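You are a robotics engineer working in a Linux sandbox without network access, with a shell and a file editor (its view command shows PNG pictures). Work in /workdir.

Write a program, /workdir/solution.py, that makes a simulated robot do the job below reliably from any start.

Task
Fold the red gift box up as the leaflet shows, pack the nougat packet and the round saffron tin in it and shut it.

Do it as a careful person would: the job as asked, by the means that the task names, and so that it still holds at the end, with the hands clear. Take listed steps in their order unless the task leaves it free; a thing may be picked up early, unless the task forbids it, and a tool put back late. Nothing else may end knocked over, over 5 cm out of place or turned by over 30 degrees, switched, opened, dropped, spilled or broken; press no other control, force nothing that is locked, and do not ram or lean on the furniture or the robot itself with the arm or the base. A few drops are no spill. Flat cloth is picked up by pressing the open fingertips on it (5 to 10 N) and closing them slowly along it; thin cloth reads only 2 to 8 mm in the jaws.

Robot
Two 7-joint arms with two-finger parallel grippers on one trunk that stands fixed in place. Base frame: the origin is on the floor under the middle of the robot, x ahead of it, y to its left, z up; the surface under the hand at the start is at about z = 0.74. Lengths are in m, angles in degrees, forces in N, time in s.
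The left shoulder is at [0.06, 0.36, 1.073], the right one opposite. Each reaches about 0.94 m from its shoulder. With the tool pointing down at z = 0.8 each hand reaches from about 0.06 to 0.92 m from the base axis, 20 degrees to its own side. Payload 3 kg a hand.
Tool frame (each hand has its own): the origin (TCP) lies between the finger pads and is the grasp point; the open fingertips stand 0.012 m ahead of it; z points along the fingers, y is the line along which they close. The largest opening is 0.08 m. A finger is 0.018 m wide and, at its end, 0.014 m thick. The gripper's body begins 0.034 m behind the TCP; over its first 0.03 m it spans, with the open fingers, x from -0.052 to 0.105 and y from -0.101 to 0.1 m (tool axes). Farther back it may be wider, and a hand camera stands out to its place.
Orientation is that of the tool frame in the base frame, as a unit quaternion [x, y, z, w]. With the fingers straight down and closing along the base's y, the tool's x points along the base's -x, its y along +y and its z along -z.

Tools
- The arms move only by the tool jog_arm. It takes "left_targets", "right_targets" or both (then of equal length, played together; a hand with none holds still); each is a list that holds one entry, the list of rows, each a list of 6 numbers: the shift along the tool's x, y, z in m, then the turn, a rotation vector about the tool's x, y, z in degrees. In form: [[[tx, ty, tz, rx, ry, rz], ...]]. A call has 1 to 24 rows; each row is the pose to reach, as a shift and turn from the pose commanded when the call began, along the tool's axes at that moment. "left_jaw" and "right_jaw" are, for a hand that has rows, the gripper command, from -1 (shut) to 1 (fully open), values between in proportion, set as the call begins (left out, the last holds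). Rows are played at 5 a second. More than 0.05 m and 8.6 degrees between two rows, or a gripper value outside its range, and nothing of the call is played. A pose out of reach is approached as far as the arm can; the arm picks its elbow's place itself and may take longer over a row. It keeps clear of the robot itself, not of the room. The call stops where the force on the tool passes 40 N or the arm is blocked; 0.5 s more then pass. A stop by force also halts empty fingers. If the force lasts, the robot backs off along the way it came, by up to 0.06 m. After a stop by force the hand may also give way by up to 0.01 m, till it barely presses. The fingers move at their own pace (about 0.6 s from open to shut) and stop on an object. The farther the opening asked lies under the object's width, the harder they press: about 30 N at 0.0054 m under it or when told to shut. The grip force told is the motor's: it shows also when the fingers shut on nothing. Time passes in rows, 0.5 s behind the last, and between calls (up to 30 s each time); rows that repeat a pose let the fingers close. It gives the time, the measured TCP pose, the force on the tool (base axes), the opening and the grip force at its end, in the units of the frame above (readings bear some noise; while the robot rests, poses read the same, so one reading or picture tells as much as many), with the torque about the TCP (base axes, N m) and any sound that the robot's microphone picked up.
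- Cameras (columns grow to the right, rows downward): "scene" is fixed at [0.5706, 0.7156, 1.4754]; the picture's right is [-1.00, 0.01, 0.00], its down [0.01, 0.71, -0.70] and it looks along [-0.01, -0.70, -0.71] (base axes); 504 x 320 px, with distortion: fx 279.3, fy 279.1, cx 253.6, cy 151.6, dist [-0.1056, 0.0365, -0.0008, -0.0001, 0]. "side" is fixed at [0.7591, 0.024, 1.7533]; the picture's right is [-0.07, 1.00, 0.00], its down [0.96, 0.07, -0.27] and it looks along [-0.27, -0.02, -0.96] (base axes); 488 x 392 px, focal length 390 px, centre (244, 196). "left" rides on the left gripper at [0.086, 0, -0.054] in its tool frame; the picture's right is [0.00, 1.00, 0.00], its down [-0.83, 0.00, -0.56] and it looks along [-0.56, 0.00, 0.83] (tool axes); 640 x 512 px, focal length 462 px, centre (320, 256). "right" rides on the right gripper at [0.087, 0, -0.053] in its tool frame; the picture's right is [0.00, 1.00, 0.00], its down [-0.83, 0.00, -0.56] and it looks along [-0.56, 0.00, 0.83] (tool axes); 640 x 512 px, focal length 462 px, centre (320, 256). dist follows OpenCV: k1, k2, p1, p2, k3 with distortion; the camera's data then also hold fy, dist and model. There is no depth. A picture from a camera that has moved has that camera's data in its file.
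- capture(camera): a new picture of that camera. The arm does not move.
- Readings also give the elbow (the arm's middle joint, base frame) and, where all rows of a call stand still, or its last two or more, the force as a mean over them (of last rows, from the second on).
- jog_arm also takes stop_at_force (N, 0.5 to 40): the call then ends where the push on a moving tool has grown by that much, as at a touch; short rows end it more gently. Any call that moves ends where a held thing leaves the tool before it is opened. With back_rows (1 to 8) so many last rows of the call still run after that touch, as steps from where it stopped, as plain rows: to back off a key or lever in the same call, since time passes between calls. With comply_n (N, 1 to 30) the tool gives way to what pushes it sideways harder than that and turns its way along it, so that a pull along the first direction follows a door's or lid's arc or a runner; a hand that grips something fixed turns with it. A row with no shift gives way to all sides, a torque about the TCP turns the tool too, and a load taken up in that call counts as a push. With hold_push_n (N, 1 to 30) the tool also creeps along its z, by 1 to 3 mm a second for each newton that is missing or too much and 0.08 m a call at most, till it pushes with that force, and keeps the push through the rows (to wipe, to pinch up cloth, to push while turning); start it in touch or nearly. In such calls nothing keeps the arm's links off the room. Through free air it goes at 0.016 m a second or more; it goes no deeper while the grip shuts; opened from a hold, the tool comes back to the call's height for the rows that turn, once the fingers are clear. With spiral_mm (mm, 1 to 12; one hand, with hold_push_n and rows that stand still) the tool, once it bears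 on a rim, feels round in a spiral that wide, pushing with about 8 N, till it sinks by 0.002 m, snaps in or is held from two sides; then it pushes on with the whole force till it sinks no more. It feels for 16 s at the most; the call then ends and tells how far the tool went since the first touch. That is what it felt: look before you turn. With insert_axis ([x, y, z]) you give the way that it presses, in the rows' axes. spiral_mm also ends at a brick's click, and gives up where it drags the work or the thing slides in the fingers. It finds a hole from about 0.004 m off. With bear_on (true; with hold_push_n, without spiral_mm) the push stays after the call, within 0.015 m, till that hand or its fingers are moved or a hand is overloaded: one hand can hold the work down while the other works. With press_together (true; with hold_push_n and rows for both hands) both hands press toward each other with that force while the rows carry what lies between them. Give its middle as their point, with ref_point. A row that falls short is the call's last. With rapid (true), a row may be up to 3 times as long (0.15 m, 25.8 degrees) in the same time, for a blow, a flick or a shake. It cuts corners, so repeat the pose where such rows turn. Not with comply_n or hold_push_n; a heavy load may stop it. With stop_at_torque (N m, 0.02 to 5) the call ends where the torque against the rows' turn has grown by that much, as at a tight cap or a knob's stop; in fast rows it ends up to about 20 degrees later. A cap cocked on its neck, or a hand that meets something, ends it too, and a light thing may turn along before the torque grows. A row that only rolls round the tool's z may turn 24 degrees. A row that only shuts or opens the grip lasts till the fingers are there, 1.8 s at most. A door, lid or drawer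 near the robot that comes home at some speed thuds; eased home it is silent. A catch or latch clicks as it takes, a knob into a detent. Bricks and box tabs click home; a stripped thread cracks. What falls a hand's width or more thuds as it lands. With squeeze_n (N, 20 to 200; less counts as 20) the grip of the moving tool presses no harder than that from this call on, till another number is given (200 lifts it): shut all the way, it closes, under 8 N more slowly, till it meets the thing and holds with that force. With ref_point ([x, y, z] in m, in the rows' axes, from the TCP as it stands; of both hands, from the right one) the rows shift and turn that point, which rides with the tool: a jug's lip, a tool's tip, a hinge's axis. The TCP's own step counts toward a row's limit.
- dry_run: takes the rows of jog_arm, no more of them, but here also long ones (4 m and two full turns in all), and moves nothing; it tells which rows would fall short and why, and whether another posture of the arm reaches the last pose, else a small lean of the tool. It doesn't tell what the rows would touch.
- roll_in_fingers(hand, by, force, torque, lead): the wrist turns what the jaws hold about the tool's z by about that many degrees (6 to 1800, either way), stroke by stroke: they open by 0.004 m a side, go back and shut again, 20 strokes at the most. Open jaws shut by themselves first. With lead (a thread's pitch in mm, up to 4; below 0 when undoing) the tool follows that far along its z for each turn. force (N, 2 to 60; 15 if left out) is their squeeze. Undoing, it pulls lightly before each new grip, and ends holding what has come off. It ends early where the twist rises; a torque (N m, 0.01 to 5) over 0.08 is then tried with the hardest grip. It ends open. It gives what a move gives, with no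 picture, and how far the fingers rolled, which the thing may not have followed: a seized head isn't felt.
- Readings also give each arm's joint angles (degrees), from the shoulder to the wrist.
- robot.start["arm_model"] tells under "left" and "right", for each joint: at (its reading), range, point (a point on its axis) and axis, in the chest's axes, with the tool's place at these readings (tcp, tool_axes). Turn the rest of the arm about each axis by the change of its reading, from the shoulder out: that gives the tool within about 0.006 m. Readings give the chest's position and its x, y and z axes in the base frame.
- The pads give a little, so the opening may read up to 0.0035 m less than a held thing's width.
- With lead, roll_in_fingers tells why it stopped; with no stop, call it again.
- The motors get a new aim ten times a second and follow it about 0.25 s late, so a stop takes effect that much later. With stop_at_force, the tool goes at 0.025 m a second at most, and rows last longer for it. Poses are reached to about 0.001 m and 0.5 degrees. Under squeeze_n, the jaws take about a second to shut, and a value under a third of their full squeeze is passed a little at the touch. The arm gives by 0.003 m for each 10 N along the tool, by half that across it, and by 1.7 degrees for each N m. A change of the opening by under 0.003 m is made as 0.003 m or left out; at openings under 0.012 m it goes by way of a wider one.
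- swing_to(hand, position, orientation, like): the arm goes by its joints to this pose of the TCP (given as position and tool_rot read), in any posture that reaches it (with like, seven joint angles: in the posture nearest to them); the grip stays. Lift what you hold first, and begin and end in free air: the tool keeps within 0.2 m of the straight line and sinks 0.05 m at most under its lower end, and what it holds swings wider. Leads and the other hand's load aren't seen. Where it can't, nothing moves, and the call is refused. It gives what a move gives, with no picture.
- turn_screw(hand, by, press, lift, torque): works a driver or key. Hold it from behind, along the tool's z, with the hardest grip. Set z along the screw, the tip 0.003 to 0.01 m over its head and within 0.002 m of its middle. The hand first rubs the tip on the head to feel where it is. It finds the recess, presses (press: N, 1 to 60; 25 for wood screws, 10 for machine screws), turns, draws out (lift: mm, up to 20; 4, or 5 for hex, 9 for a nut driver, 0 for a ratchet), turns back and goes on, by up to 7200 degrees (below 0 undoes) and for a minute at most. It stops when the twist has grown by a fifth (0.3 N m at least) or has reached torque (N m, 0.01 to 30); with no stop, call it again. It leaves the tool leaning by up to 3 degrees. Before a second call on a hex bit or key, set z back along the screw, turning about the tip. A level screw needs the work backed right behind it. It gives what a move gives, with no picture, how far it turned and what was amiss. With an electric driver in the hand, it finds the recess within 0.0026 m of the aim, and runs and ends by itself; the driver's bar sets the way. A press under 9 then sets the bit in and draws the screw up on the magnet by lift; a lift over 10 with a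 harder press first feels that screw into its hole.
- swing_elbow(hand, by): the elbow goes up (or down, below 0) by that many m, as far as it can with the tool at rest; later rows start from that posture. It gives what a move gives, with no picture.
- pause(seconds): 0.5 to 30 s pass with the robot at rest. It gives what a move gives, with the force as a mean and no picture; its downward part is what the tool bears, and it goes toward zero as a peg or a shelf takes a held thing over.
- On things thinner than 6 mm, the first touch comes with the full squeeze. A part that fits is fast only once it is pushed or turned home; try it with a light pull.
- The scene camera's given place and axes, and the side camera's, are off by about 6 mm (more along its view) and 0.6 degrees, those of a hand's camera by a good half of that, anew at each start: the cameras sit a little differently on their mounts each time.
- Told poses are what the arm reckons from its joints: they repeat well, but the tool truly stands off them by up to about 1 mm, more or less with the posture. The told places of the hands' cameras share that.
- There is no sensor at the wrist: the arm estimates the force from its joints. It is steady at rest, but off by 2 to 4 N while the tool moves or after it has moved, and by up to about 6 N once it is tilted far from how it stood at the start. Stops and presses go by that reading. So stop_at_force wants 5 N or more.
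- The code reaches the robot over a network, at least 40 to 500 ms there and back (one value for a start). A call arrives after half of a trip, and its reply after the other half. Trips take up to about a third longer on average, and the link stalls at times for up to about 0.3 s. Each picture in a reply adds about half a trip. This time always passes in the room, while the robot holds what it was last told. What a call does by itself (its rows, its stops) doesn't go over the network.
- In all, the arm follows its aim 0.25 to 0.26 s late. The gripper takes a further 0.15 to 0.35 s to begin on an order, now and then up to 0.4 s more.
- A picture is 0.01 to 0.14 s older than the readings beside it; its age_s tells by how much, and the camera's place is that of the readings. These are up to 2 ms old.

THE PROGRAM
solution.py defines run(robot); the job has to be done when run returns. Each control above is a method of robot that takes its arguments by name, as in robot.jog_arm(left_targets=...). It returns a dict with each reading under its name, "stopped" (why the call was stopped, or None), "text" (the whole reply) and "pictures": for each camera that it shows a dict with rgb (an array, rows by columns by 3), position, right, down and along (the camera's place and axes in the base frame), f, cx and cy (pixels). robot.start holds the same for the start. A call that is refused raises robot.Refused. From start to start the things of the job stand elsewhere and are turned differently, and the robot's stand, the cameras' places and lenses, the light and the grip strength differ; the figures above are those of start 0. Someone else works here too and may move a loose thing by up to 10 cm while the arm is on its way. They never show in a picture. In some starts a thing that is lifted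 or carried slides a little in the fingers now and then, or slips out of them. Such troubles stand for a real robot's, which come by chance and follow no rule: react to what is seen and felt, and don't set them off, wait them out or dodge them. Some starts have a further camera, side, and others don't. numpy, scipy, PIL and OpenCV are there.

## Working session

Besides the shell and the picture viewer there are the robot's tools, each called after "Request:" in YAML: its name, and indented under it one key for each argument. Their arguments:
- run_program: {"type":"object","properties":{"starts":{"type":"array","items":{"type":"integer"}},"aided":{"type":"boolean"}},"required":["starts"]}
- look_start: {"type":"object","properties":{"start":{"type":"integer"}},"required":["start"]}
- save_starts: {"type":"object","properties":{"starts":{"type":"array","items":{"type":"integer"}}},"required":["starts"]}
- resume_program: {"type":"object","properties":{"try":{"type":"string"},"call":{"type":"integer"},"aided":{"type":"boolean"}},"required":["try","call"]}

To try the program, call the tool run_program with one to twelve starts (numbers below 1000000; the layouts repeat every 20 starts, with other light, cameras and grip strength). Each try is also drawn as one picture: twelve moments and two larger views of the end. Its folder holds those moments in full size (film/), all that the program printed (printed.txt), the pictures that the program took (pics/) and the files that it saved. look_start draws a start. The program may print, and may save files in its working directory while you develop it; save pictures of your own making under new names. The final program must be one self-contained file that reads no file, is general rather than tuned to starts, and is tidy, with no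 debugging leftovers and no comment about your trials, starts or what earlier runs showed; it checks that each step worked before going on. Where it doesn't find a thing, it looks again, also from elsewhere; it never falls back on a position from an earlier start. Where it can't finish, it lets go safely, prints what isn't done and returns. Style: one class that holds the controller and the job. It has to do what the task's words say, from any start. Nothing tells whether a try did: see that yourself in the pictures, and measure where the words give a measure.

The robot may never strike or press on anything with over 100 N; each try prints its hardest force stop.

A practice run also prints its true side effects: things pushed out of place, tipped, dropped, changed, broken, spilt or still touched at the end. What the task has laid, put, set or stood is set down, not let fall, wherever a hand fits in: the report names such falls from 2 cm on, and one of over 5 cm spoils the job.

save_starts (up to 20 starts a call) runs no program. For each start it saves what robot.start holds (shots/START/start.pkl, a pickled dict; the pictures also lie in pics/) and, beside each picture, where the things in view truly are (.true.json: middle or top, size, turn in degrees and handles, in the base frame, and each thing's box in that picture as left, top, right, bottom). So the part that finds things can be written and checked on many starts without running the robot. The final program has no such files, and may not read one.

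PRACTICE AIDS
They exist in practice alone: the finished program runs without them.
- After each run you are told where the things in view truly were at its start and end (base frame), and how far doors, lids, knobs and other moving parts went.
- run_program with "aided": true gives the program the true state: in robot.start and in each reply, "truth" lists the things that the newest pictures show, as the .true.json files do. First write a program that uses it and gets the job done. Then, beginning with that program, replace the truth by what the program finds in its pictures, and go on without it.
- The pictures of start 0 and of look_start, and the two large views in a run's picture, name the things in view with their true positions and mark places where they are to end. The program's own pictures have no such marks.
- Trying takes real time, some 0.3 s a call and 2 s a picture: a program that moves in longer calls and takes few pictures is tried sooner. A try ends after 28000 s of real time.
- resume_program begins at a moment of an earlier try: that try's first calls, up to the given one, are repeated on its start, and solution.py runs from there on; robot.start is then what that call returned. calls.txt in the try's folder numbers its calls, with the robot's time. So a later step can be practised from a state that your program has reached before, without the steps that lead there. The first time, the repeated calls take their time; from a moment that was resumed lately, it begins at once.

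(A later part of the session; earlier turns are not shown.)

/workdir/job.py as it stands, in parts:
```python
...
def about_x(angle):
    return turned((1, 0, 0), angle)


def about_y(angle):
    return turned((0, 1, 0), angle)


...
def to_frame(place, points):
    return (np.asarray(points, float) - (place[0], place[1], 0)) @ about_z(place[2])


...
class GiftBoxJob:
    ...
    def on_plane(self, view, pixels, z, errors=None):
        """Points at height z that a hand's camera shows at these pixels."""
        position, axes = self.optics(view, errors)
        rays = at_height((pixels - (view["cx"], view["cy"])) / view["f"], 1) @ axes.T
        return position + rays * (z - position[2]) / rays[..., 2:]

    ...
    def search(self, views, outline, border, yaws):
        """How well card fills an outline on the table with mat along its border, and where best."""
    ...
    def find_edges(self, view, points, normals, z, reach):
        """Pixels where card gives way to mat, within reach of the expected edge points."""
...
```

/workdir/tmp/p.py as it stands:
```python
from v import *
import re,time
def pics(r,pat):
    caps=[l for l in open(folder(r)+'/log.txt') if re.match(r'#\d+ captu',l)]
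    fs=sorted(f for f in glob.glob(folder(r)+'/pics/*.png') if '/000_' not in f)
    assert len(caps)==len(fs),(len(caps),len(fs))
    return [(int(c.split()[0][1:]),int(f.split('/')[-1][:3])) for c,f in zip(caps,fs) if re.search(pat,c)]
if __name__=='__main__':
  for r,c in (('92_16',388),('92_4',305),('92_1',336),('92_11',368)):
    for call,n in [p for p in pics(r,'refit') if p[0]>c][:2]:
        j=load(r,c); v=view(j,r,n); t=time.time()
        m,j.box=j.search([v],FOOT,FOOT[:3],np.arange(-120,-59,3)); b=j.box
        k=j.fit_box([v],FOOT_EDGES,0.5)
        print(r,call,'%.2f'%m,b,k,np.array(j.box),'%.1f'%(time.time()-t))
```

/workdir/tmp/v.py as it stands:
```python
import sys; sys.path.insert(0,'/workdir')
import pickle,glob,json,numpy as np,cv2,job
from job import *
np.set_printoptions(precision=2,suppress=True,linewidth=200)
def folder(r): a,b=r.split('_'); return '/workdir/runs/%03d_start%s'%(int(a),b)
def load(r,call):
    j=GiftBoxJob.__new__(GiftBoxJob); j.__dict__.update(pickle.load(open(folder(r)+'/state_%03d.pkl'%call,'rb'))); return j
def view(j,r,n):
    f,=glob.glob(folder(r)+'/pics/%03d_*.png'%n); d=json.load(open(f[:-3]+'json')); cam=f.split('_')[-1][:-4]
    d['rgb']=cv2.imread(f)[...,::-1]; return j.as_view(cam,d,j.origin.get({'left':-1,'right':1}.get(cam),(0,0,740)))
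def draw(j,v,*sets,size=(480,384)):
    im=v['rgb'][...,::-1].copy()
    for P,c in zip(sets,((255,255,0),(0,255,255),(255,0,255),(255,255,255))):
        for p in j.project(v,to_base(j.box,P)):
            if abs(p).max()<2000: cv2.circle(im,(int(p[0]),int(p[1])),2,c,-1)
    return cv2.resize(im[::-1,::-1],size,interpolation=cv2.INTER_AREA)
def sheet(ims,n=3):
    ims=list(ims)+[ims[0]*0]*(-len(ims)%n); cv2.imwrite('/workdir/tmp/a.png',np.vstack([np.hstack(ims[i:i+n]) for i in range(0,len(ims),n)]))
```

```bash
cd /workdir/tmp; cat > t.py <<'E'
from p import *
from collections import defaultdict
res=defaultdict(list)
for r in ('96_4','96_1','96_11','96_7','96_2','96_19','92_16'):
    L=open(folder(r)+'/log.txt').read()
    c=int(re.search(r'== (\d+)',L).group(1)); j=load(r,c); mean=np.array(j.box); j.origin={h:np.array([0,0,740.]) for h in NAME}
    V=[view(j,r,n) for call,n in pics(r,'survey') if call<=c][-6:]
    E=BLANK_EDGES
    found=[]
    for v in V:
        j.box=tuple(mean+(0,2.4 if v['camera']=='left' else -2.4,0)); found.append(j.find_edges(v,E[:,:2],E[:,2:],CARD,4))
    def mis(u,split,delta,ret=False):
        errs={'left':u[3:9],'right':u[9:15]}; out=[]
        for v,(cl,px) in zip(V,found):
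            b=u[:3]+split*np.r_[u[15:17],0]*(1 if v['camera']=='right' else -1)
            g=((to_frame(b,j.on_plane(v,px,CARD,errs))[:,:2]-E[cl,:2])*E[cl,2:]).sum(1)-delta*u[17]
            out.append(g)
        if ret: return out
        return np.concatenate([3*u[3:15]/np.tile([3,3,3,.35,.35,.35],2),u[15:]*0.01]+out)
    o=r
    for split,delta in ((0,0),(1,0),(0,1),(1,1)):
        f=least_squares(mis,np.r_[mean,np.zeros(15)],args=(split,delta),loss='soft_l1')
        o+=' | c%.0f %s'%(f.cost,f.x[15:].round(1)[[split,split,delta]==np.ones(3)])
        if (split,delta)==(0,0):
            for v,(cl,px),g in zip(V,found,mis(f.x,0,0,True)):
                for e,x in zip(E[cl],g): res[(v['camera'][0],)+tuple((e[:2]/25).round().astype(int)*25)+tuple(e[2:].round().astype(int))].append(x)
    print(o, f.x[3:15].round(1))
E
python t.py
```

```text
96_4 | c437 [] | c54 [-1.1 -2.9] | c285 [1.7] | c50 [-1.1 -2.7  0.3] [-0.5  0.8  0.8  0.1 -0.2 -0.  -4.7  3.3  4.2  0.   0.2  0. ]
96_1 | c253 [] | c54 [ 0.3 -2.2] | c180 [1.2] | c51 [ 0.3 -2.   0.2] [-0.5 -1.7  2.7 -0.1  0.  -0.3  1.5  1.2  8.6  0.  -0.   0.1]
96_11 | c404 [] | c63 [-0.3 -2.7] | c283 [1.4] | c60 [-0.3 -2.5  0.2] [ 3.9 -2.6 -0.7 -0.1 -0.  -0.5 -2.5 -0.   0.1 -0.  -0.2  0. ]
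96_7 | c236 [] | c55 [-0.2 -2. ] | c163 [1.1] | c51 [-0.2 -1.9  0.3] [-1.7  2.7  4.1  0.4  0.2  0.2 -2.5 -0.3 -0.9  0.2  0.3  0.1]
96_2 | c227 [] | c49 [ 0.4 -1.9] | c148 [1.1] | c45 [ 0.5 -1.7  0.2] [-0.8  0.2  0.8  0.2  0.  -0.   3.6  1.2 -1.8 -0.  -0.   0. ]
96_19 | c378 [] | c59 [ 0.8 -2.6] | c269 [1.4] | c56 [ 0.9 -2.5  0.2] [ 0.6 -1.1  4.7 -0.1  0.2  0.   3.2 -2.2  3.3  0.2 -0.2 -0. ]
92_16 | c254 [] | c69 [-0.1 -2.1] | c173 [1.2] | c65 [-0.1 -1.9  0.3] [ 1.8  0.9  7.   0.2  0.2  0.1 -2.4  2.9  7.1 -0.  -0.5 -0.2]
```

```bash
cd /workdir/tmp; cat > t.py <<'E'
from p import *
for r in ('96_4','96_1','96_11','96_7','96_2','96_19','92_16'):
    L=open(folder(r)+'/log.txt').read()
    c=int(re.search(r'== (\d+)',L).group(1)); j=load(r,c); mean=np.array(j.box); j.origin={h:np.array([0,0,740.]) for h in NAME}
    V=[view(j,r,n) for call,n in pics(r,'survey') if call<=c][-6:]
    E=BLANK_EDGES
    found=[]
    for v in V:
        j.box=tuple(mean+(0,2.4 if v['camera']=='left' else -2.4,0)); found.append(j.find_edges(v,E[:,:2],E[:,2:],CARD,4))
    names=['sx','sy','delta','scx','scy','tiltx','tilty','f']
    def mis(u,on):
        errs={'left':u[3:9],'right':u[9:15]}; out=[]; p=dict(zip(names,u[15:]*on))
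        for v,(cl,px) in zip(V,found):
            sg=1 if v['camera']=='right' else -1
            b=u[:3]+np.r_[p['sx'],p['sy'],0]*sg
            R=about_x(sg*p['tiltx'])@about_y(p['tilty'])
            w=dict(v,axes=R@v['axes'],f=v['f']*(1+p['f']/100))
            g=((to_frame(b,j.on_plane(w,px,CARD,errs))[:,:2]-E[cl,:2]*(1+np.r_[p['scx'],p['scy']]/100))*E[cl,2:]).sum(1)-p['delta']
            out.append(g)
        return np.concatenate([3*u[3:15]/np.tile([3,3,3,.35,.35,.35],2),u[15:]*0.01]+out)
    o=r
    for on in (('sx','sy'),('scx','scy'),('tiltx',),('f',),('sx','sy','scx','scy','delta')):
        m=np.array([n in on for n in names])
        f=least_squares(mis,np.r_[mean,np.zeros(12+len(names))],args=(m,),loss='soft_l1')
        o+=' | c%.0f %s z%s'%(f.cost,f.x[15:][m].round(1),f.x[[5,11]].round().astype(int))
    print(o.replace('  ',' '))
E
python t.py
```

```text
96_4 | c54 [-1.1 -2.9] z[1 5] | c62 [2.2 2.1] z[-4 0] | c140 [0.4] z[1 6] | c417 [-2.4] z[ 8 13] | c50 [-1.1 -2.1 0.3 0.4 0.5] z[0 3]
96_1 | c54 [ 0.3 -2.2] z[3 9] | c49 [1.7 1.6] z[-1 5] | c83 [0.3] z[ 3 10] | c231 [-2.5] z[10 17] | c47 [0.3 0. 0.2 1.6 1.5] z[-1 5]
96_11 | c63 [-0.3 -2.7] z[0 0] | c72 [2. 1.9] z[-5 -4] | c137 [0.4] z[0 2] | c382 [-2.3] z[6 8] | c60 [-0.3 -2.8 0.2 -0.2 -0.2] z[0 0]
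96_7 | c55 [-0.2 -2. ] z[5 0] | c56 [1.5 1.5] z[ 1 -4] | c94 [0.3] z[5 0] | c228 [-1.4] z[9 4] | c50 [-0.2 -2.  0.3 -0.2 -0.1] z[ 4 -1]
96_2 | c49 [ 0.4 -1.9] z[ 1 -1] | c56 [1.4 1.3] z[-2 -5] | c93 [0.3] z[1 0] | c214 [-1.6] z[5 4] | c45 [ 0.5 -2.5 0.2 -0.6 -0.6] z[2 0]
96_19 | c59 [ 0.8 -2.6] z[5 4] | c51 [2.1 1.9] z[ 0 -1] | c124 [0.4] z[5 5] | c361 [-2.2] z[11 11] | c47 [ 0.8 -0.1 0.1 1.9 1.7] z[ 1 -1]
92_16 | c69 [-0.1 -2.1] z[7 8] | c64 [1.6 1.6] z[4 4] | c109 [0.3] z[7 9] | c236 [-2.1] z[13 14] | c58 [-0.1 1.9 0.3 2.8 2.9] z[0 0]
```

```bash
cd /workdir; ls; wc -l src/*.py; cat src/a_head.py src/b_move.py
```

```text
__pycache__
dev
job.py
pics
runs
shots
solution.py
src
src_092
start0
tmp
  163 src/a_head.py
  142 src/b_move.py
  146 src/c_see.py
  127 src/d_fetch.py
   71 src/e_hold.py
  204 src/f_walls.py
   58 src/g_sides.py
  104 src/h_pack.py
  127 src/i_lid.py
   43 src/j_job.py
 1185 total
"""Folds the red gift box, packs the nougat packet and the saffron tin in it and shuts it.

Lengths are in mm, angles in degrees, heights above the table. The box frame has its origin under
the middle of the box's base, x toward the right side wall and y toward the lid. A side of the box
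and the hand that works there share one name, LEFT or RIGHT, which is also the sign of its x.
A place is (x, y, yaw) in the base frame, a pose is (position, rotation matrix) in the base frame.
"""
import re
from collections import namedtuple
from contextlib import suppress
from functools import partial

import cv2
import numpy as np
from scipy.ndimage import map_coordinates
from scipy.optimize import least_squares
from scipy.spatial.transform import Rotation

LEFT, RIGHT = -1, 1
NAME = {LEFT: "left", RIGHT: "right"}
TABLE = 740
DOWN = (0, 0, -1)
SHOULDER = {LEFT: (60, 360), RIGHT: (60, -360)}

TIP = 12            # fingertips ahead of the TCP
THICK = 14          # a fingertip along the closing line
HALF_FINGER = 10.5  # half a fingertip across it

# Places where both arms reach the box well, and a posture for each arm to start folding from.
FOR_LONG_WALLS = (460, 240, -35)
FOR_EARS = (555, 275, -85)
FOR_RIGHT_WALL = (500, 315, -78)
FOR_PACKING = (490, 210, -90)
POSTURE = {LEFT: (93, -63, -85, 136, -65, 76, 90), RIGHT: (28, 25, 20, 110, -15, 46, -85)}
FAR_LIMIT = 715     # the leaflet stands beyond this x
RIGHT_LIMIT = 70    # the gift board lies to the right of this y

# The flat blank: right half of its outline, anticlockwise from the front wall's notch.
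CARD = 2
HALF_OUTLINE = ((0, -105), (11, -116), (83, -116), (109, -113), (133, -99), (133, -57), (147, -56),
                (147, -53), (210.5, -50.5), (210.5, 50.5), (147, 53), (147, 56), (133, 57),
                (133, 99), (109, 113), (83, 114.5), (79, 118), (90, 121.5), (102, 129), (113, 140),
                (130, 164), (130, 201), (77, 220), (72.5, 227), (72.5, 260), (66, 274), (52, 280.5))
OUTLINE = np.array(HALF_OUTLINE + tuple((-x, y) for x, y in HALF_OUTLINE[:0:-1]))
# A strip along the foot of the finished box, at its front and right.
FOOT = np.array([(-87, -57), (87, -57), (87, 57), (67, 57), (67, -37), (-87, -37)])
# Pairs of inner corners of the blank, as spots for the left and the right fingertips.
CAGES = (((-144, 71), (144, -71)), ((-83.5, 238), (144, -72)), ((-144, -71), (144, 71)),
         ((-144, -72), (83.5, 238)), ((-124, 127), (124, 127)))
CAGES += tuple(cage[::-1] for cage in CAGES)


class Trouble(Exception):
    """A step did not go as it should."""


class Stopped(Trouble):
    """A hand has met something that stopped it."""


class Slipped(Trouble):
    """What was carried has left the fingers."""


def cos_sin(angle):
    return np.cos(np.radians(angle)), np.sin(np.radians(angle))


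def turned(axis, angle):
    return Rotation.from_rotvec(np.multiply(axis, angle), degrees=True).as_matrix()


def about_x(angle):
    return turned((1, 0, 0), angle)


def about_y(angle):
    return turned((0, 1, 0), angle)


def about_z(angle):
    return turned((0, 0, 1), angle)


def wrapped(angle):
    return (angle + 180) % 360 - 180


def fingers_down(camera, lean=0, roll=0):
    """Hand with its camera toward an azimuth, its body leaning toward the camera's side."""
    return about_z(camera) @ np.diag([1.0, -1, -1]) @ about_y(-lean) @ about_x(roll)


def mirrored(side, camera, lean=0):
    """fingers_down as given for the right side, or its mirror image on the left."""
    return fingers_down(camera if side == RIGHT else 180 - camera, lean)


def to_base(place, points):
    return np.asarray(points, float) @ about_z(place[2]).T + (place[0], place[1], 0)


def to_frame(place, points):
    return (np.asarray(points, float) - (place[0], place[1], 0)) @ about_z(place[2])


def at_height(points, z):
    points = np.asarray(points, float)
    return np.concatenate([points, np.full(points.shape[:-1] + (1,), float(z))], axis=-1)


def grid(xs, ys, zs):
    """Points at all combinations of these coordinates, each a number or a sequence."""
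    return np.stack(np.meshgrid(xs, ys, zs, indexing="ij"), axis=-1).astype(float)


def edge_samples(polygon):
    """Rows (x, y, normal x, normal y) along the sides of an anticlockwise polygon."""
    samples = []
    for a, b in zip(polygon, np.roll(polygon, -1, axis=0)):
        length = np.linalg.norm(b - a)
        along = (b - a) / length
        samples += [(*(a + s * along), along[1], -along[0]) for s in np.arange(7, length - 6, 4)]
    return np.array(samples)


# Edges that stand out against the mat: of the blank but for its white tabs, of its side panels
# alone, and of the foot of the finished box at its front and right.
BLANK_EDGES = np.array([e for e in edge_samples(OUTLINE) if abs(e[0]) < 210 or abs(e[1]) < 16])
PANEL_EDGES = BLANK_EDGES[np.abs(BLANK_EDGES[:, 0]) > 150]
FOOT_EDGES = np.array([e for e in edge_samples(FOOT) if e[2] > e[3]])


def nougat_print(along, across):
    """1 on the green strips of the packet's top, -1 on the white label between them."""
    return (np.abs(along) < 42) * ((np.abs(np.abs(across) - 21.7) < 2.8) * 1 - (np.abs(across) < 18))


def tin_print(along, across):
    """-1 on the gold ring of the tin's lid, 1 on the red on both sides of it."""
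    off = np.abs(np.hypot(along, across) - 21.1)
    return (np.abs(off - 2.1) < 0.6) * 1 - (off < 0.6)


# A gift is known by the print on its top. The hand takes it off_middle toward the front wall and
# lets it go over its slot in the box, as low as the gripper's body can get between the walls.
Gift = namedtuple("Gift", "name width height tint pattern contrast yaws off_middle slot roll tips_z")
NOUGAT = Gift("nougat packet", 50, 20, "greenness", nougat_print, 0.14, range(90, 270, 3), 10, (-33, 5), 6, 16)
TIN = Gift("saffron tin", 51, 18, "redness", tin_print, 0.22, (180,), 0, (23, -3), 0, 24)
BOARD = 9


class GiftBoxJob:
    """The controller of both arms and the job that they do."""

    def __init__(self, robot):
        self.robot = robot
        self.reading = robot.start
        self.origin = {hand: np.array([0.0, 0.0, TABLE]) for hand in NAME}
        self.aim = {hand: self.measured(hand) for hand in NAME}
        self.mount_error = {}
        self.box = None

    # ---- Moving ----

    def measured(self, hand):
        position = np.array(self.reading[NAME[hand] + "_position"]) * 1000 - self.origin[hand]
        return position, Rotation.from_quat(self.reading[NAME[hand] + "_tool_rot"]).as_matrix()

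    def force(self, hand):
        """Force on a hand along the box's axes."""
        return np.array(self.reading[NAME[hand] + "_force"]) @ about_z(self.box[2])

    def opening(self, hand):
        return self.reading[NAME[hand] + "_grip_width"] * 1000

    def pose(self, point, rotation, tool_point=(0, 0, TIP), frame=None):
        """Pose that puts a point of the tool at a point of the box frame, or of another frame."""
        frame = self.box if frame is None else frame
        position = np.array(point, float) - rotation @ np.array(tool_point, float)
        return to_base(frame, position), about_z(frame[2]) @ rotation

    def touching(self, point, rotation, toward):
        """Pose that puts the edge of the shut fingertips that leads along toward at a point."""
        lead = np.clip(6 * rotation.T @ toward, -1, 1)
        return self.pose(point, rotation, (HALF_FINGER * lead[0], THICK * lead[1], TIP))

    def shifted(self, hand, shift):
        """The hand's present aim, shifted along the box's axes."""
        position, rotation = self.aim[hand]
        return position + about_z(self.box[2]) @ shift, rotation

    def rows_through(self, ways, step, turn):
        """Cuts each hand's way into as many rows as the longest needs."""
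        rows = {hand: [] for hand in ways}
        starts = {hand: self.aim[hand] for hand in ways}
        for goals in zip(*ways.values()):
            goals = dict(zip(ways, goals))
            shifts = {h: goals[h][0] - starts[h][0] for h in ways}
            spins = {h: Rotation.from_matrix(starts[h][1].T @ goals[h][1]).as_rotvec(degrees=True)
                     for h in ways}
            size = max(max(np.linalg.norm(shifts[h]) / step, np.linalg.norm(spins[h]) / turn)
                       for h in ways)
            count = max(1, int(np.ceil(size - 1e-6)))
            for share in np.arange(1, count + 1) / count:
                for h in ways:
                    rows[h].append((starts[h][0] + share * shifts[h],
                                    starts[h][1] @ turned(spins[h], share)))
            starts = goals
        return rows

    def move(self, ways, step=40, turn=8, jaw=None, carrying=False, **options):
        """Takes hands through their poses; step and turn are the most that one row may cover."""
        rows = self.rows_through(ways, step, turn)
        while any(rows.values()):
            call = dict(options)
            for hand, poses in rows.items():
                position, rotation = self.aim[hand]
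                call[NAME[hand] + "_targets"] = [[
                    ((p - position) @ rotation / 1000).tolist()
                    + Rotation.from_matrix(rotation.T @ r).as_rotvec(degrees=True).tolist()
                    for p, r in poses[:24]]]
                if jaw is not None:
                    call[NAME[hand] + "_jaw"] = float(np.clip(jaw / 40 - 1, -1, 1))
            self.reading = self.robot.jog_arm(**call)
            stop = self.reading["stopped"]
            if not stop:
                self.aim.update({hand: poses[:24][-1] for hand, poses in rows.items()})
                rows = {hand: poses[24:] for hand, poses in rows.items()}
                if "out of reach" in self.reading["text"]:
                    raise Trouble("a pose is out of reach")
                continue
            meant, self.aim = self.aim, {hand: self.measured(hand) for hand in NAME}
            for idle in NAME.keys() - rows.keys():
                if np.linalg.norm(meant[idle][0] - self.aim[idle][0]) > 1.5:
                    self.go(idle, meant[idle], step=1.5)
            if "left the tool" not in stop:
                raise Stopped(stop)
            if carrying:
                raise Slipped(stop)
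            # Card that slides between the jaws ends a call too: go on from the row after.
            row = re.search(r"row (\d+)", stop)
            played = int(row.group(1)) if row else 1
            rest = {hand: poses[played:] for hand, poses in rows.items()}
            rows = self.rows_through(rest, step, turn)

    def go(self, hand, *poses, **options):
        self.move({hand: poses}, **options)

    def set_jaw(self, hand, jaw, rows=3, **options):
        self.go(hand, *[self.aim[hand]] * rows, jaw=jaw, **options)

    def wait(self, seconds):
        self.reading = self.robot.pause(seconds=seconds)

    def swing(self, hand, pose, posture=None):
        """Goes to a pose by the joints, which also makes it the pose that later rows start from."""
        self.reading = self.robot.swing_to(
            hand=NAME[hand], position=((pose[0] + self.origin[hand]) / 1000).tolist(),
            orientation=Rotation.from_matrix(pose[1]).as_quat().tolist(),
            like=list(posture or self.reading[NAME[hand] + "_joint angles"]))
        self.aim[hand] = pose
        if self.reading["stopped"]:
            self.aim = {h: self.measured(h) for h in NAME}
            raise Stopped(self.reading["stopped"])

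    def set_elbow(self, hand):
        """Brings the elbow to the height at which the wrist has room for the folds."""
        rise = (1.21 if hand == LEFT else 1.25) - self.reading[NAME[hand] + "_elbow"][2]
        if abs(rise) > 0.015:
            self.reading = self.robot.swing_elbow(hand=NAME[hand], by=float(rise))

    def press(self, hand, pose_at, newtons):
        """Lowers a hand from just above a surface till it bears on it with about that force."""
        free, depth = self.force(hand)[2], 4
        for _ in range(5):
            self.go(hand, pose_at(-depth), step=1.5)
            missing = newtons - (self.force(hand)[2] - free)
            if missing < 2.5:
                return
            depth += min(6, missing / 2.3)
        raise Trouble("nothing to press on")

    def feel_mat(self, hand, pose):
        """Touches the mat from just above a pose on it; returns how far above that pose it is free."""
        with suppress(Stopped):
            self.go(hand, (pose[0] - (0, 0, 1.5), pose[1]), step=1.2)
        return self.measured(hand)[0][2] - pose[0][2] + 0.3

    def rise(self, hand, z, **options):
        """Takes a hand straight up to at least this height."""
        position, rotation = self.aim[hand]
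        self.go(hand, (at_height(position[:2], max(z, position[2])), rotation), step=25, **options)

    def insist(self, hand, act, worked, complaint):
        """Has a hand do something till the check after it says that it has worked."""
        for _ in range(3):
            try:
                act()
            except Stopped:
                self.rise(hand, 120)
            if worked():
                return
        raise Trouble(complaint)
```

```bash
cd /workdir; cat src/c_see.py src/d_fetch.py
```

```text
    # ---- Seeing ----

    @staticmethod
    def as_view(camera, picture, origin=(0, 0, TABLE)):
        """A picture with its camera's data, and where it shows red card and green mat."""
        rgb = cv2.GaussianBlur(picture["rgb"].astype(np.float32), (0, 0), 0.8) + 8
        red, green, blue = np.log(rgb).transpose(2, 0, 1)
        mat = (red - green < -0.03) & (green - (red + blue) / 2 > 0.07)
        return dict(picture, camera=camera, smooth=rgb, card=red - green > 0.42, mat=mat,
                    redness=red - green, greenness=np.maximum(green - np.maximum(red, blue), 0),
                    position=np.array(picture["position"]) * 1000 - origin,
                    axes=np.array([picture["right"], picture["down"], picture["along"]]).T)

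    def look(self, *cameras):
        """Views of the given hands or fixed cameras, taken once the arms have come to rest."""
        self.wait(0.7)
        views = []
        for camera in cameras:
            name = NAME.get(camera, camera)
            picture = self.robot.capture(camera=name)["pictures"][name]
            views.append(self.as_view(name, picture, self.origin.get(camera, (0, 0, TABLE))))
        return views

    def optics(self, view, errors=None):
        """The camera's place and axes, put right by what is known of its mount's error."""
        error = (self.mount_error if errors is None else errors).get(view["camera"], np.zeros(6))
        return view["position"] + view["axes"] @ error[:3], view["axes"] @ turned(error[3:], 1)

    def project(self, view, points):
        """Pixels of points in the base frame; far outside the picture where out of view."""
        position, axes = self.optics(view)
        x, y, depth = np.moveaxis((points - position) @ axes, -1, 0)
        x, y = x / np.maximum(depth, 1e-3), y / np.maximum(depth, 1e-3)
        r2 = np.minimum(x * x + y * y, 2)
        k1, k2 = view.get("dist", (0, 0))[:2]
        scale = 1 + k1 * r2 + k2 * r2 * r2
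        return np.stack([view["cx"] + view["f"] * x * scale,
                         view["cy"] + view.get("fy", view["f"]) * y * scale], axis=-1)

    def on_plane(self, view, pixels, z, errors=None):
        """Points at height z that a hand's camera shows at these pixels."""
        position, axes = self.optics(view, errors)
        rays = at_height((pixels - (view["cx"], view["cy"])) / view["f"], 1) @ axes.T
        return position + rays * (z - position[2]) / rays[..., 2:]

    def sample(self, view, image, points, outside=0.0):
        column, row = np.moveaxis(self.project(view, points) - 0.5, -1, 0)
        return map_coordinates(image.astype(np.float32), [row, column], order=1, cval=outside)

    def search(self, views, outline, border, yaws):
        """How well card fills an outline on the table with mat along its border, and where best."""
        def cells(points, yaw):
            return (to_base((reach, reach, yaw), at_height(points, 0))[:, :2] / cell).round().astype(np.int32)

        cell, reach = 5, 320
        xs, ys = np.arange(0, 1100, cell), np.arange(-600, 900, cell)
        table = at_height(np.stack(np.meshgrid(xs, ys), axis=-1), CARD)
        evidence = np.clip(sum(self.sample(v, v["card"] * 1.0 - v["mat"], table) for v in views), -1, 1)
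        best = (-np.inf, None)
        for yaw in yaws:
            shape = np.zeros((2 * reach // cell + 1,) * 2, np.float32)
            cv2.polylines(shape, [cells(border, yaw)], False, -1, 9)
            cv2.fillPoly(shape, [cells(outline, yaw)], 1)
            score = cv2.matchTemplate(evidence, shape, cv2.TM_CCORR) / np.abs(shape).sum()
            row, column = np.unravel_index(score.argmax(), score.shape)
            if score.max() > best[0]:
                best = (score.max(), (xs[column] + reach, ys[row] + reach, yaw))
        return best

    def find_edges(self, view, points, normals, z, reach):
        """Pixels where card gives way to mat, within reach of the expected edge points."""
        offsets = np.linspace(-reach, reach, 33)
        lines = to_base(self.box, at_height(points[:, None] + normals[:, None] * offsets[:, None], z))
        card, mat = (self.sample(view, view[kind], lines) for kind in ("card", "mat"))
        pixels = np.linalg.norm(np.diff(self.project(view, lines[:, [0, -1]]), axis=1)[:, 0], axis=1)
        unclear = (1 - card - mat).mean(axis=1)
        clear = (card[:, :3].min(axis=1) > 0.9) & (mat[:, -3:].min(axis=1) > 0.9) \
            & (unclear * pixels < 4 + pixels / reach)
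        redness = self.sample(view, view["smooth"][..., 0] - view["smooth"][..., 1], lines[clear])
        inner, outer = redness[:, :3].mean(axis=1), redness[:, -3:].mean(axis=1)
        share = (redness > (inner + outer)[:, None] / 2).mean(axis=1)
        edges = points[clear] + normals[clear] * (2 * share[:, None] - 1) * reach
        return clear, self.project(view, to_base(self.box, at_height(edges, z)))

    def fit_box(self, views, edges, z=CARD, reaches=(14, 7, 4), calibrate=False):
        """Moves the box's place onto the edges in view; returns how many edge points agree.

        With calibrate, the views of one camera from several sides also give its mount's error.
        """
        points, normals = edges[:, :2], edges[:, 2:]
        cameras = sorted({view["camera"] for view in views}) if calibrate else []
        spread = np.tile([3, 3, 3, 0.35, 0.35, 0.35], len(cameras))
        before = np.array(self.box, float)

        def errors_of(unknowns):
            return dict(self.mount_error, **dict(zip(cameras, unknowns[3:].reshape(-1, 6))))

        def misfit(unknowns, found):
            gaps = [((to_frame(unknowns[:3], self.on_plane(view, pixels, z, errors_of(unknowns)))
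                      [:, :2] - points[clear]) * normals[clear]).sum(axis=1)
                    for view, (clear, pixels) in zip(views, found)]
            return np.concatenate([(unknowns[:3] - before) / 20, 3 * unknowns[3:] / spread] + gaps)

        unknowns = np.concatenate([before] + [self.mount_error.get(c, np.zeros(6)) for c in cameras])
        for reach in reaches:
            found = [self.find_edges(view, points, normals, z, reach) for view in views]
            fit = least_squares(misfit, unknowns, args=(found,), loss="soft_l1", f_scale=1.0)
            unknowns = fit.x
            self.box, self.mount_error = tuple(unknowns[:3]), errors_of(unknowns)
        return int((np.abs(fit.fun[len(unknowns):]) < (1.5 if self.mount_error else 4)).sum())

    def refit(self, edges=PANEL_EDGES, hands=(LEFT, RIGHT), z=CARD):
        """Corrects the box's place by what the hands see, if that is enough; returns their views."""
        before, views = self.box, self.look(*hands)
        if self.fit_box(views, edges, z, reaches=(12, 6, 3)) < 15:
            self.box = before
        return dict(zip(hands, views))

    def shows(self, view, points):
        """How much of card, and of mat, a picture shows at each of these points of the box frame."""
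        return [self.sample(view, view[kind], to_base(self.box, points)) for kind in ("card", "mat")]

    def bare(self, hand, points):
        """Whether a hand sees the mat, not card, at these points of the box frame."""
        card, mat = self.shows(*self.look(hand), points)
        return mat.mean() > 2 * card.mean()

    def spot(self, view, gift, middle, reach, floors):
        """Contrast and place of a gift's print near a point, as it lies at one of these heights."""
        cell = 0.7
        steps = np.arange(-reach - 50, reach + 50, cell)
        plane = np.stack(np.meshgrid(middle[0] + steps, middle[1] + steps), axis=-1)
        patch = at_height(np.stack(np.meshgrid(*[np.arange(-70, 71) * cell] * 2), axis=-1), 0)
        best = (-np.inf, None)
        for floor in floors:
            tint = self.sample(view, view[gift.tint], at_height(plane, floor + gift.height))
            for yaw in gift.yaws:
                along, across, _ = np.moveaxis(patch @ about_z(yaw), -1, 0)
                pattern = gift.pattern(along, across)
                weights = pattern / np.where(pattern > 0, (pattern > 0).sum(), (pattern < 0).sum())
                contrast = cv2.matchTemplate(tint, weights.astype(np.float32), cv2.TM_CCORR)
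                row, column = np.unravel_index(contrast.argmax(), contrast.shape)
                if contrast.max() > best[0]:
                    best = (contrast.max(), (*plane[row + 70, column + 70], yaw))
        return best

    # ---- Bringing the flat blank to where both arms reach it ----

    def hover(self, goals):
        """Takes upright hands to poses in free air, turning each the way its wrist allows."""
        def azimuth(rotation):
            return (np.degrees(np.arctan2(rotation[1, 0], rotation[0, 0])) - 45) % 360 + 45

        self.move({hand: [((self.aim[hand][0] + position) / 2,
                           fingers_down((azimuth(self.aim[hand][1]) + azimuth(rotation)) / 2)),
                          (position, rotation)]
                   for hand, (position, rotation) in goals.items()}, jaw=0)

    def locate_blank(self):
        """Finds the flat blank, looking again from above where the first pictures are not enough."""
        for ahead, apart in ((None, None), (480, 220), (400, 380), (600, 300)):
            if ahead:
                self.hover({hand: (np.array([ahead, 60 - hand * apart, 340.0]),
                                   fingers_down(180 + 45 * hand)) for hand in NAME})
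            views = self.look(LEFT, RIGHT, "scene")
            match, self.box = self.search(views, OUTLINE, [*OUTLINE, OUTLINE[0]], range(-180, 180, 3))
            if match > 0.45 and self.fit_box(views[:2], BLANK_EDGES) > 40:
                return
        raise Trouble("the flat box is not to be seen")

    def route(self):
        """Places that lead the blank to FOR_LONG_WALLS, clear of the leaflet and the board."""
        def excess(place):
            corners = to_base(place, at_height(OUTLINE, 0))
            return np.array([max(0, corners[:, 0].max() - FAR_LIMIT),
                             min(0, corners[:, 1].min() - RIGHT_LIMIT), 0])

        start = np.array(self.box)
        way = FOR_LONG_WALLS - start
        way[2] = wrapped(way[2])
        count = int(max(np.hypot(*way[:2]) / 8, abs(way[2]) / 3)) + 1
        places = []
        for share in np.linspace(0, 1, count + 1):
            place = start + share * way
            allowed = np.abs(excess(start)) * max(0, 1 - 1.5 * share)
            places.append(place - excess(place) + np.clip(excess(place), -allowed, allowed))
        return places

    @staticmethod
    def strain(cage, place):
        """By how many mm the fingertips at a cage would be outside the arms' easy reach."""
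        left, right = to_base(place, at_height(cage, 0))[:, :2]
        slant = np.degrees(np.arctan2(abs(left[0] - right[0]), left[1] - right[1]))
        reach = np.linalg.norm(left - SHOULDER[LEFT]), np.linalg.norm(right - SHOULDER[RIGHT])
        return max(360 - min(reach), max(reach) - 770, 350 - min(left[0], right[0]), 3 * (slant - 50))

    def plan_drag(self):
        """The cage that takes the blank farthest along its route, and that part of the route."""
        places = self.route()
        strains = np.array([[self.strain(cage, place) for place in places] for cage in CAGES])
        limit = max(0, strains.min(axis=0).max() + 10)
        lengths = np.cumprod(strains <= limit, axis=1).sum(axis=1)
        best = max(range(len(CAGES)), key=lambda i: (lengths[i], -strains[i, :lengths[i] or 1].max()))
        return CAGES[best], places[:lengths[best]]

    def drag_blank(self):
        """Sets a fingertip into two opposite corners of the blank and slides it between them."""
        cage, places = self.plan_drag()
        middle_yaw = places[len(places) // 2][2]
        turns = {hand: fingers_down(0 if abs(wrapped(middle_yaw - 235 - 25 * hand)) < 90 else 180)
                 for hand in NAME}
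        low = dict.fromkeys(NAME, 0.0)

        def spots(*stations):
            ways = {hand: [] for hand in NAME}
            for hand, spot, other in zip(NAME, np.array(cage), np.array(cage[::-1])):
                for gap, z, frame in stations:
                    point = at_height(spot + gap * np.sign(spot - other), z + low[hand])
                    ways[hand].append(self.pose(point, turns[hand], frame=frame))
            return ways

        self.hover({hand: way[0] for hand, way in spots((8, 140, None)).items()})
        for height in (40, 6):
            planned = np.array(self.box)
            agreeing = self.fit_box(self.look(LEFT, RIGHT), BLANK_EDGES)
            if agreeing < 20 or np.abs(self.box - planned).max() > 8:
                self.move(spots((8, 140, planned)))
                return
            self.move(spots((8, height, None)))
        with suppress(Stopped):
            for first in range(0, len(places), 9):
                for hand, (pose,) in spots((1 if first else 8, 0, None)).items():
                    low[hand] += self.feel_mat(hand, pose)
                self.move(spots((1 if first else 8, 0, None)))
                self.move(spots(*[(1, 0, place) for place in places[first:first + 9]]), step=4.5, turn=5)
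                self.box = tuple(places[first:first + 9][-1])
        self.move({hand: [self.shifted(hand, (0, 0, z)) for z in (5, 160)] for hand in NAME}, jaw=0)

    def survey_blank(self):
        """Looks at the blank from three sides with each hand, for its place and the cameras'.

        Where the two arms see it at different places, each gets an origin that makes them agree.
        """
        x, y = np.clip(self.box[:2], (420, 0), (570, 300))
        views = []
        for swivel in (-60, 0, 60):
            self.hover({LEFT: (np.array([x + 10, y + 135, 180]), fingers_down(160 + swivel)),
                        RIGHT: (np.array([x + 10, y - 135, 180]), fingers_down(260 - swivel))})
            views.append(self.look(LEFT, RIGHT))
        places = []
        for own in zip(*views):
            if self.fit_box(own, BLANK_EDGES, reaches=(14, 10, 7, 4), calibrate=True) < 120:
                return False
            places.append(self.box)
        self.box = tuple(np.mean(places, axis=0))
        for hand, place in zip(NAME, places):
            gap = at_height(np.subtract(place, self.box)[:2], 0)
            self.origin[hand] = self.origin[hand] + gap
            self.aim[hand] = self.aim[hand][0] - gap, self.aim[hand][1]
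        return True

    def fetch_blank(self):
        for _ in range(9):
            self.mount_error = {}
            self.locate_blank()
            if not self.survey_blank():
                continue
            off = np.subtract(self.box, FOR_LONG_WALLS)
            if np.hypot(*off[:2]) < 15 and abs(wrapped(off[2])) < 4:
                return
            self.drag_blank()
        raise Trouble("the flat box does not come to where both hands reach it")
```

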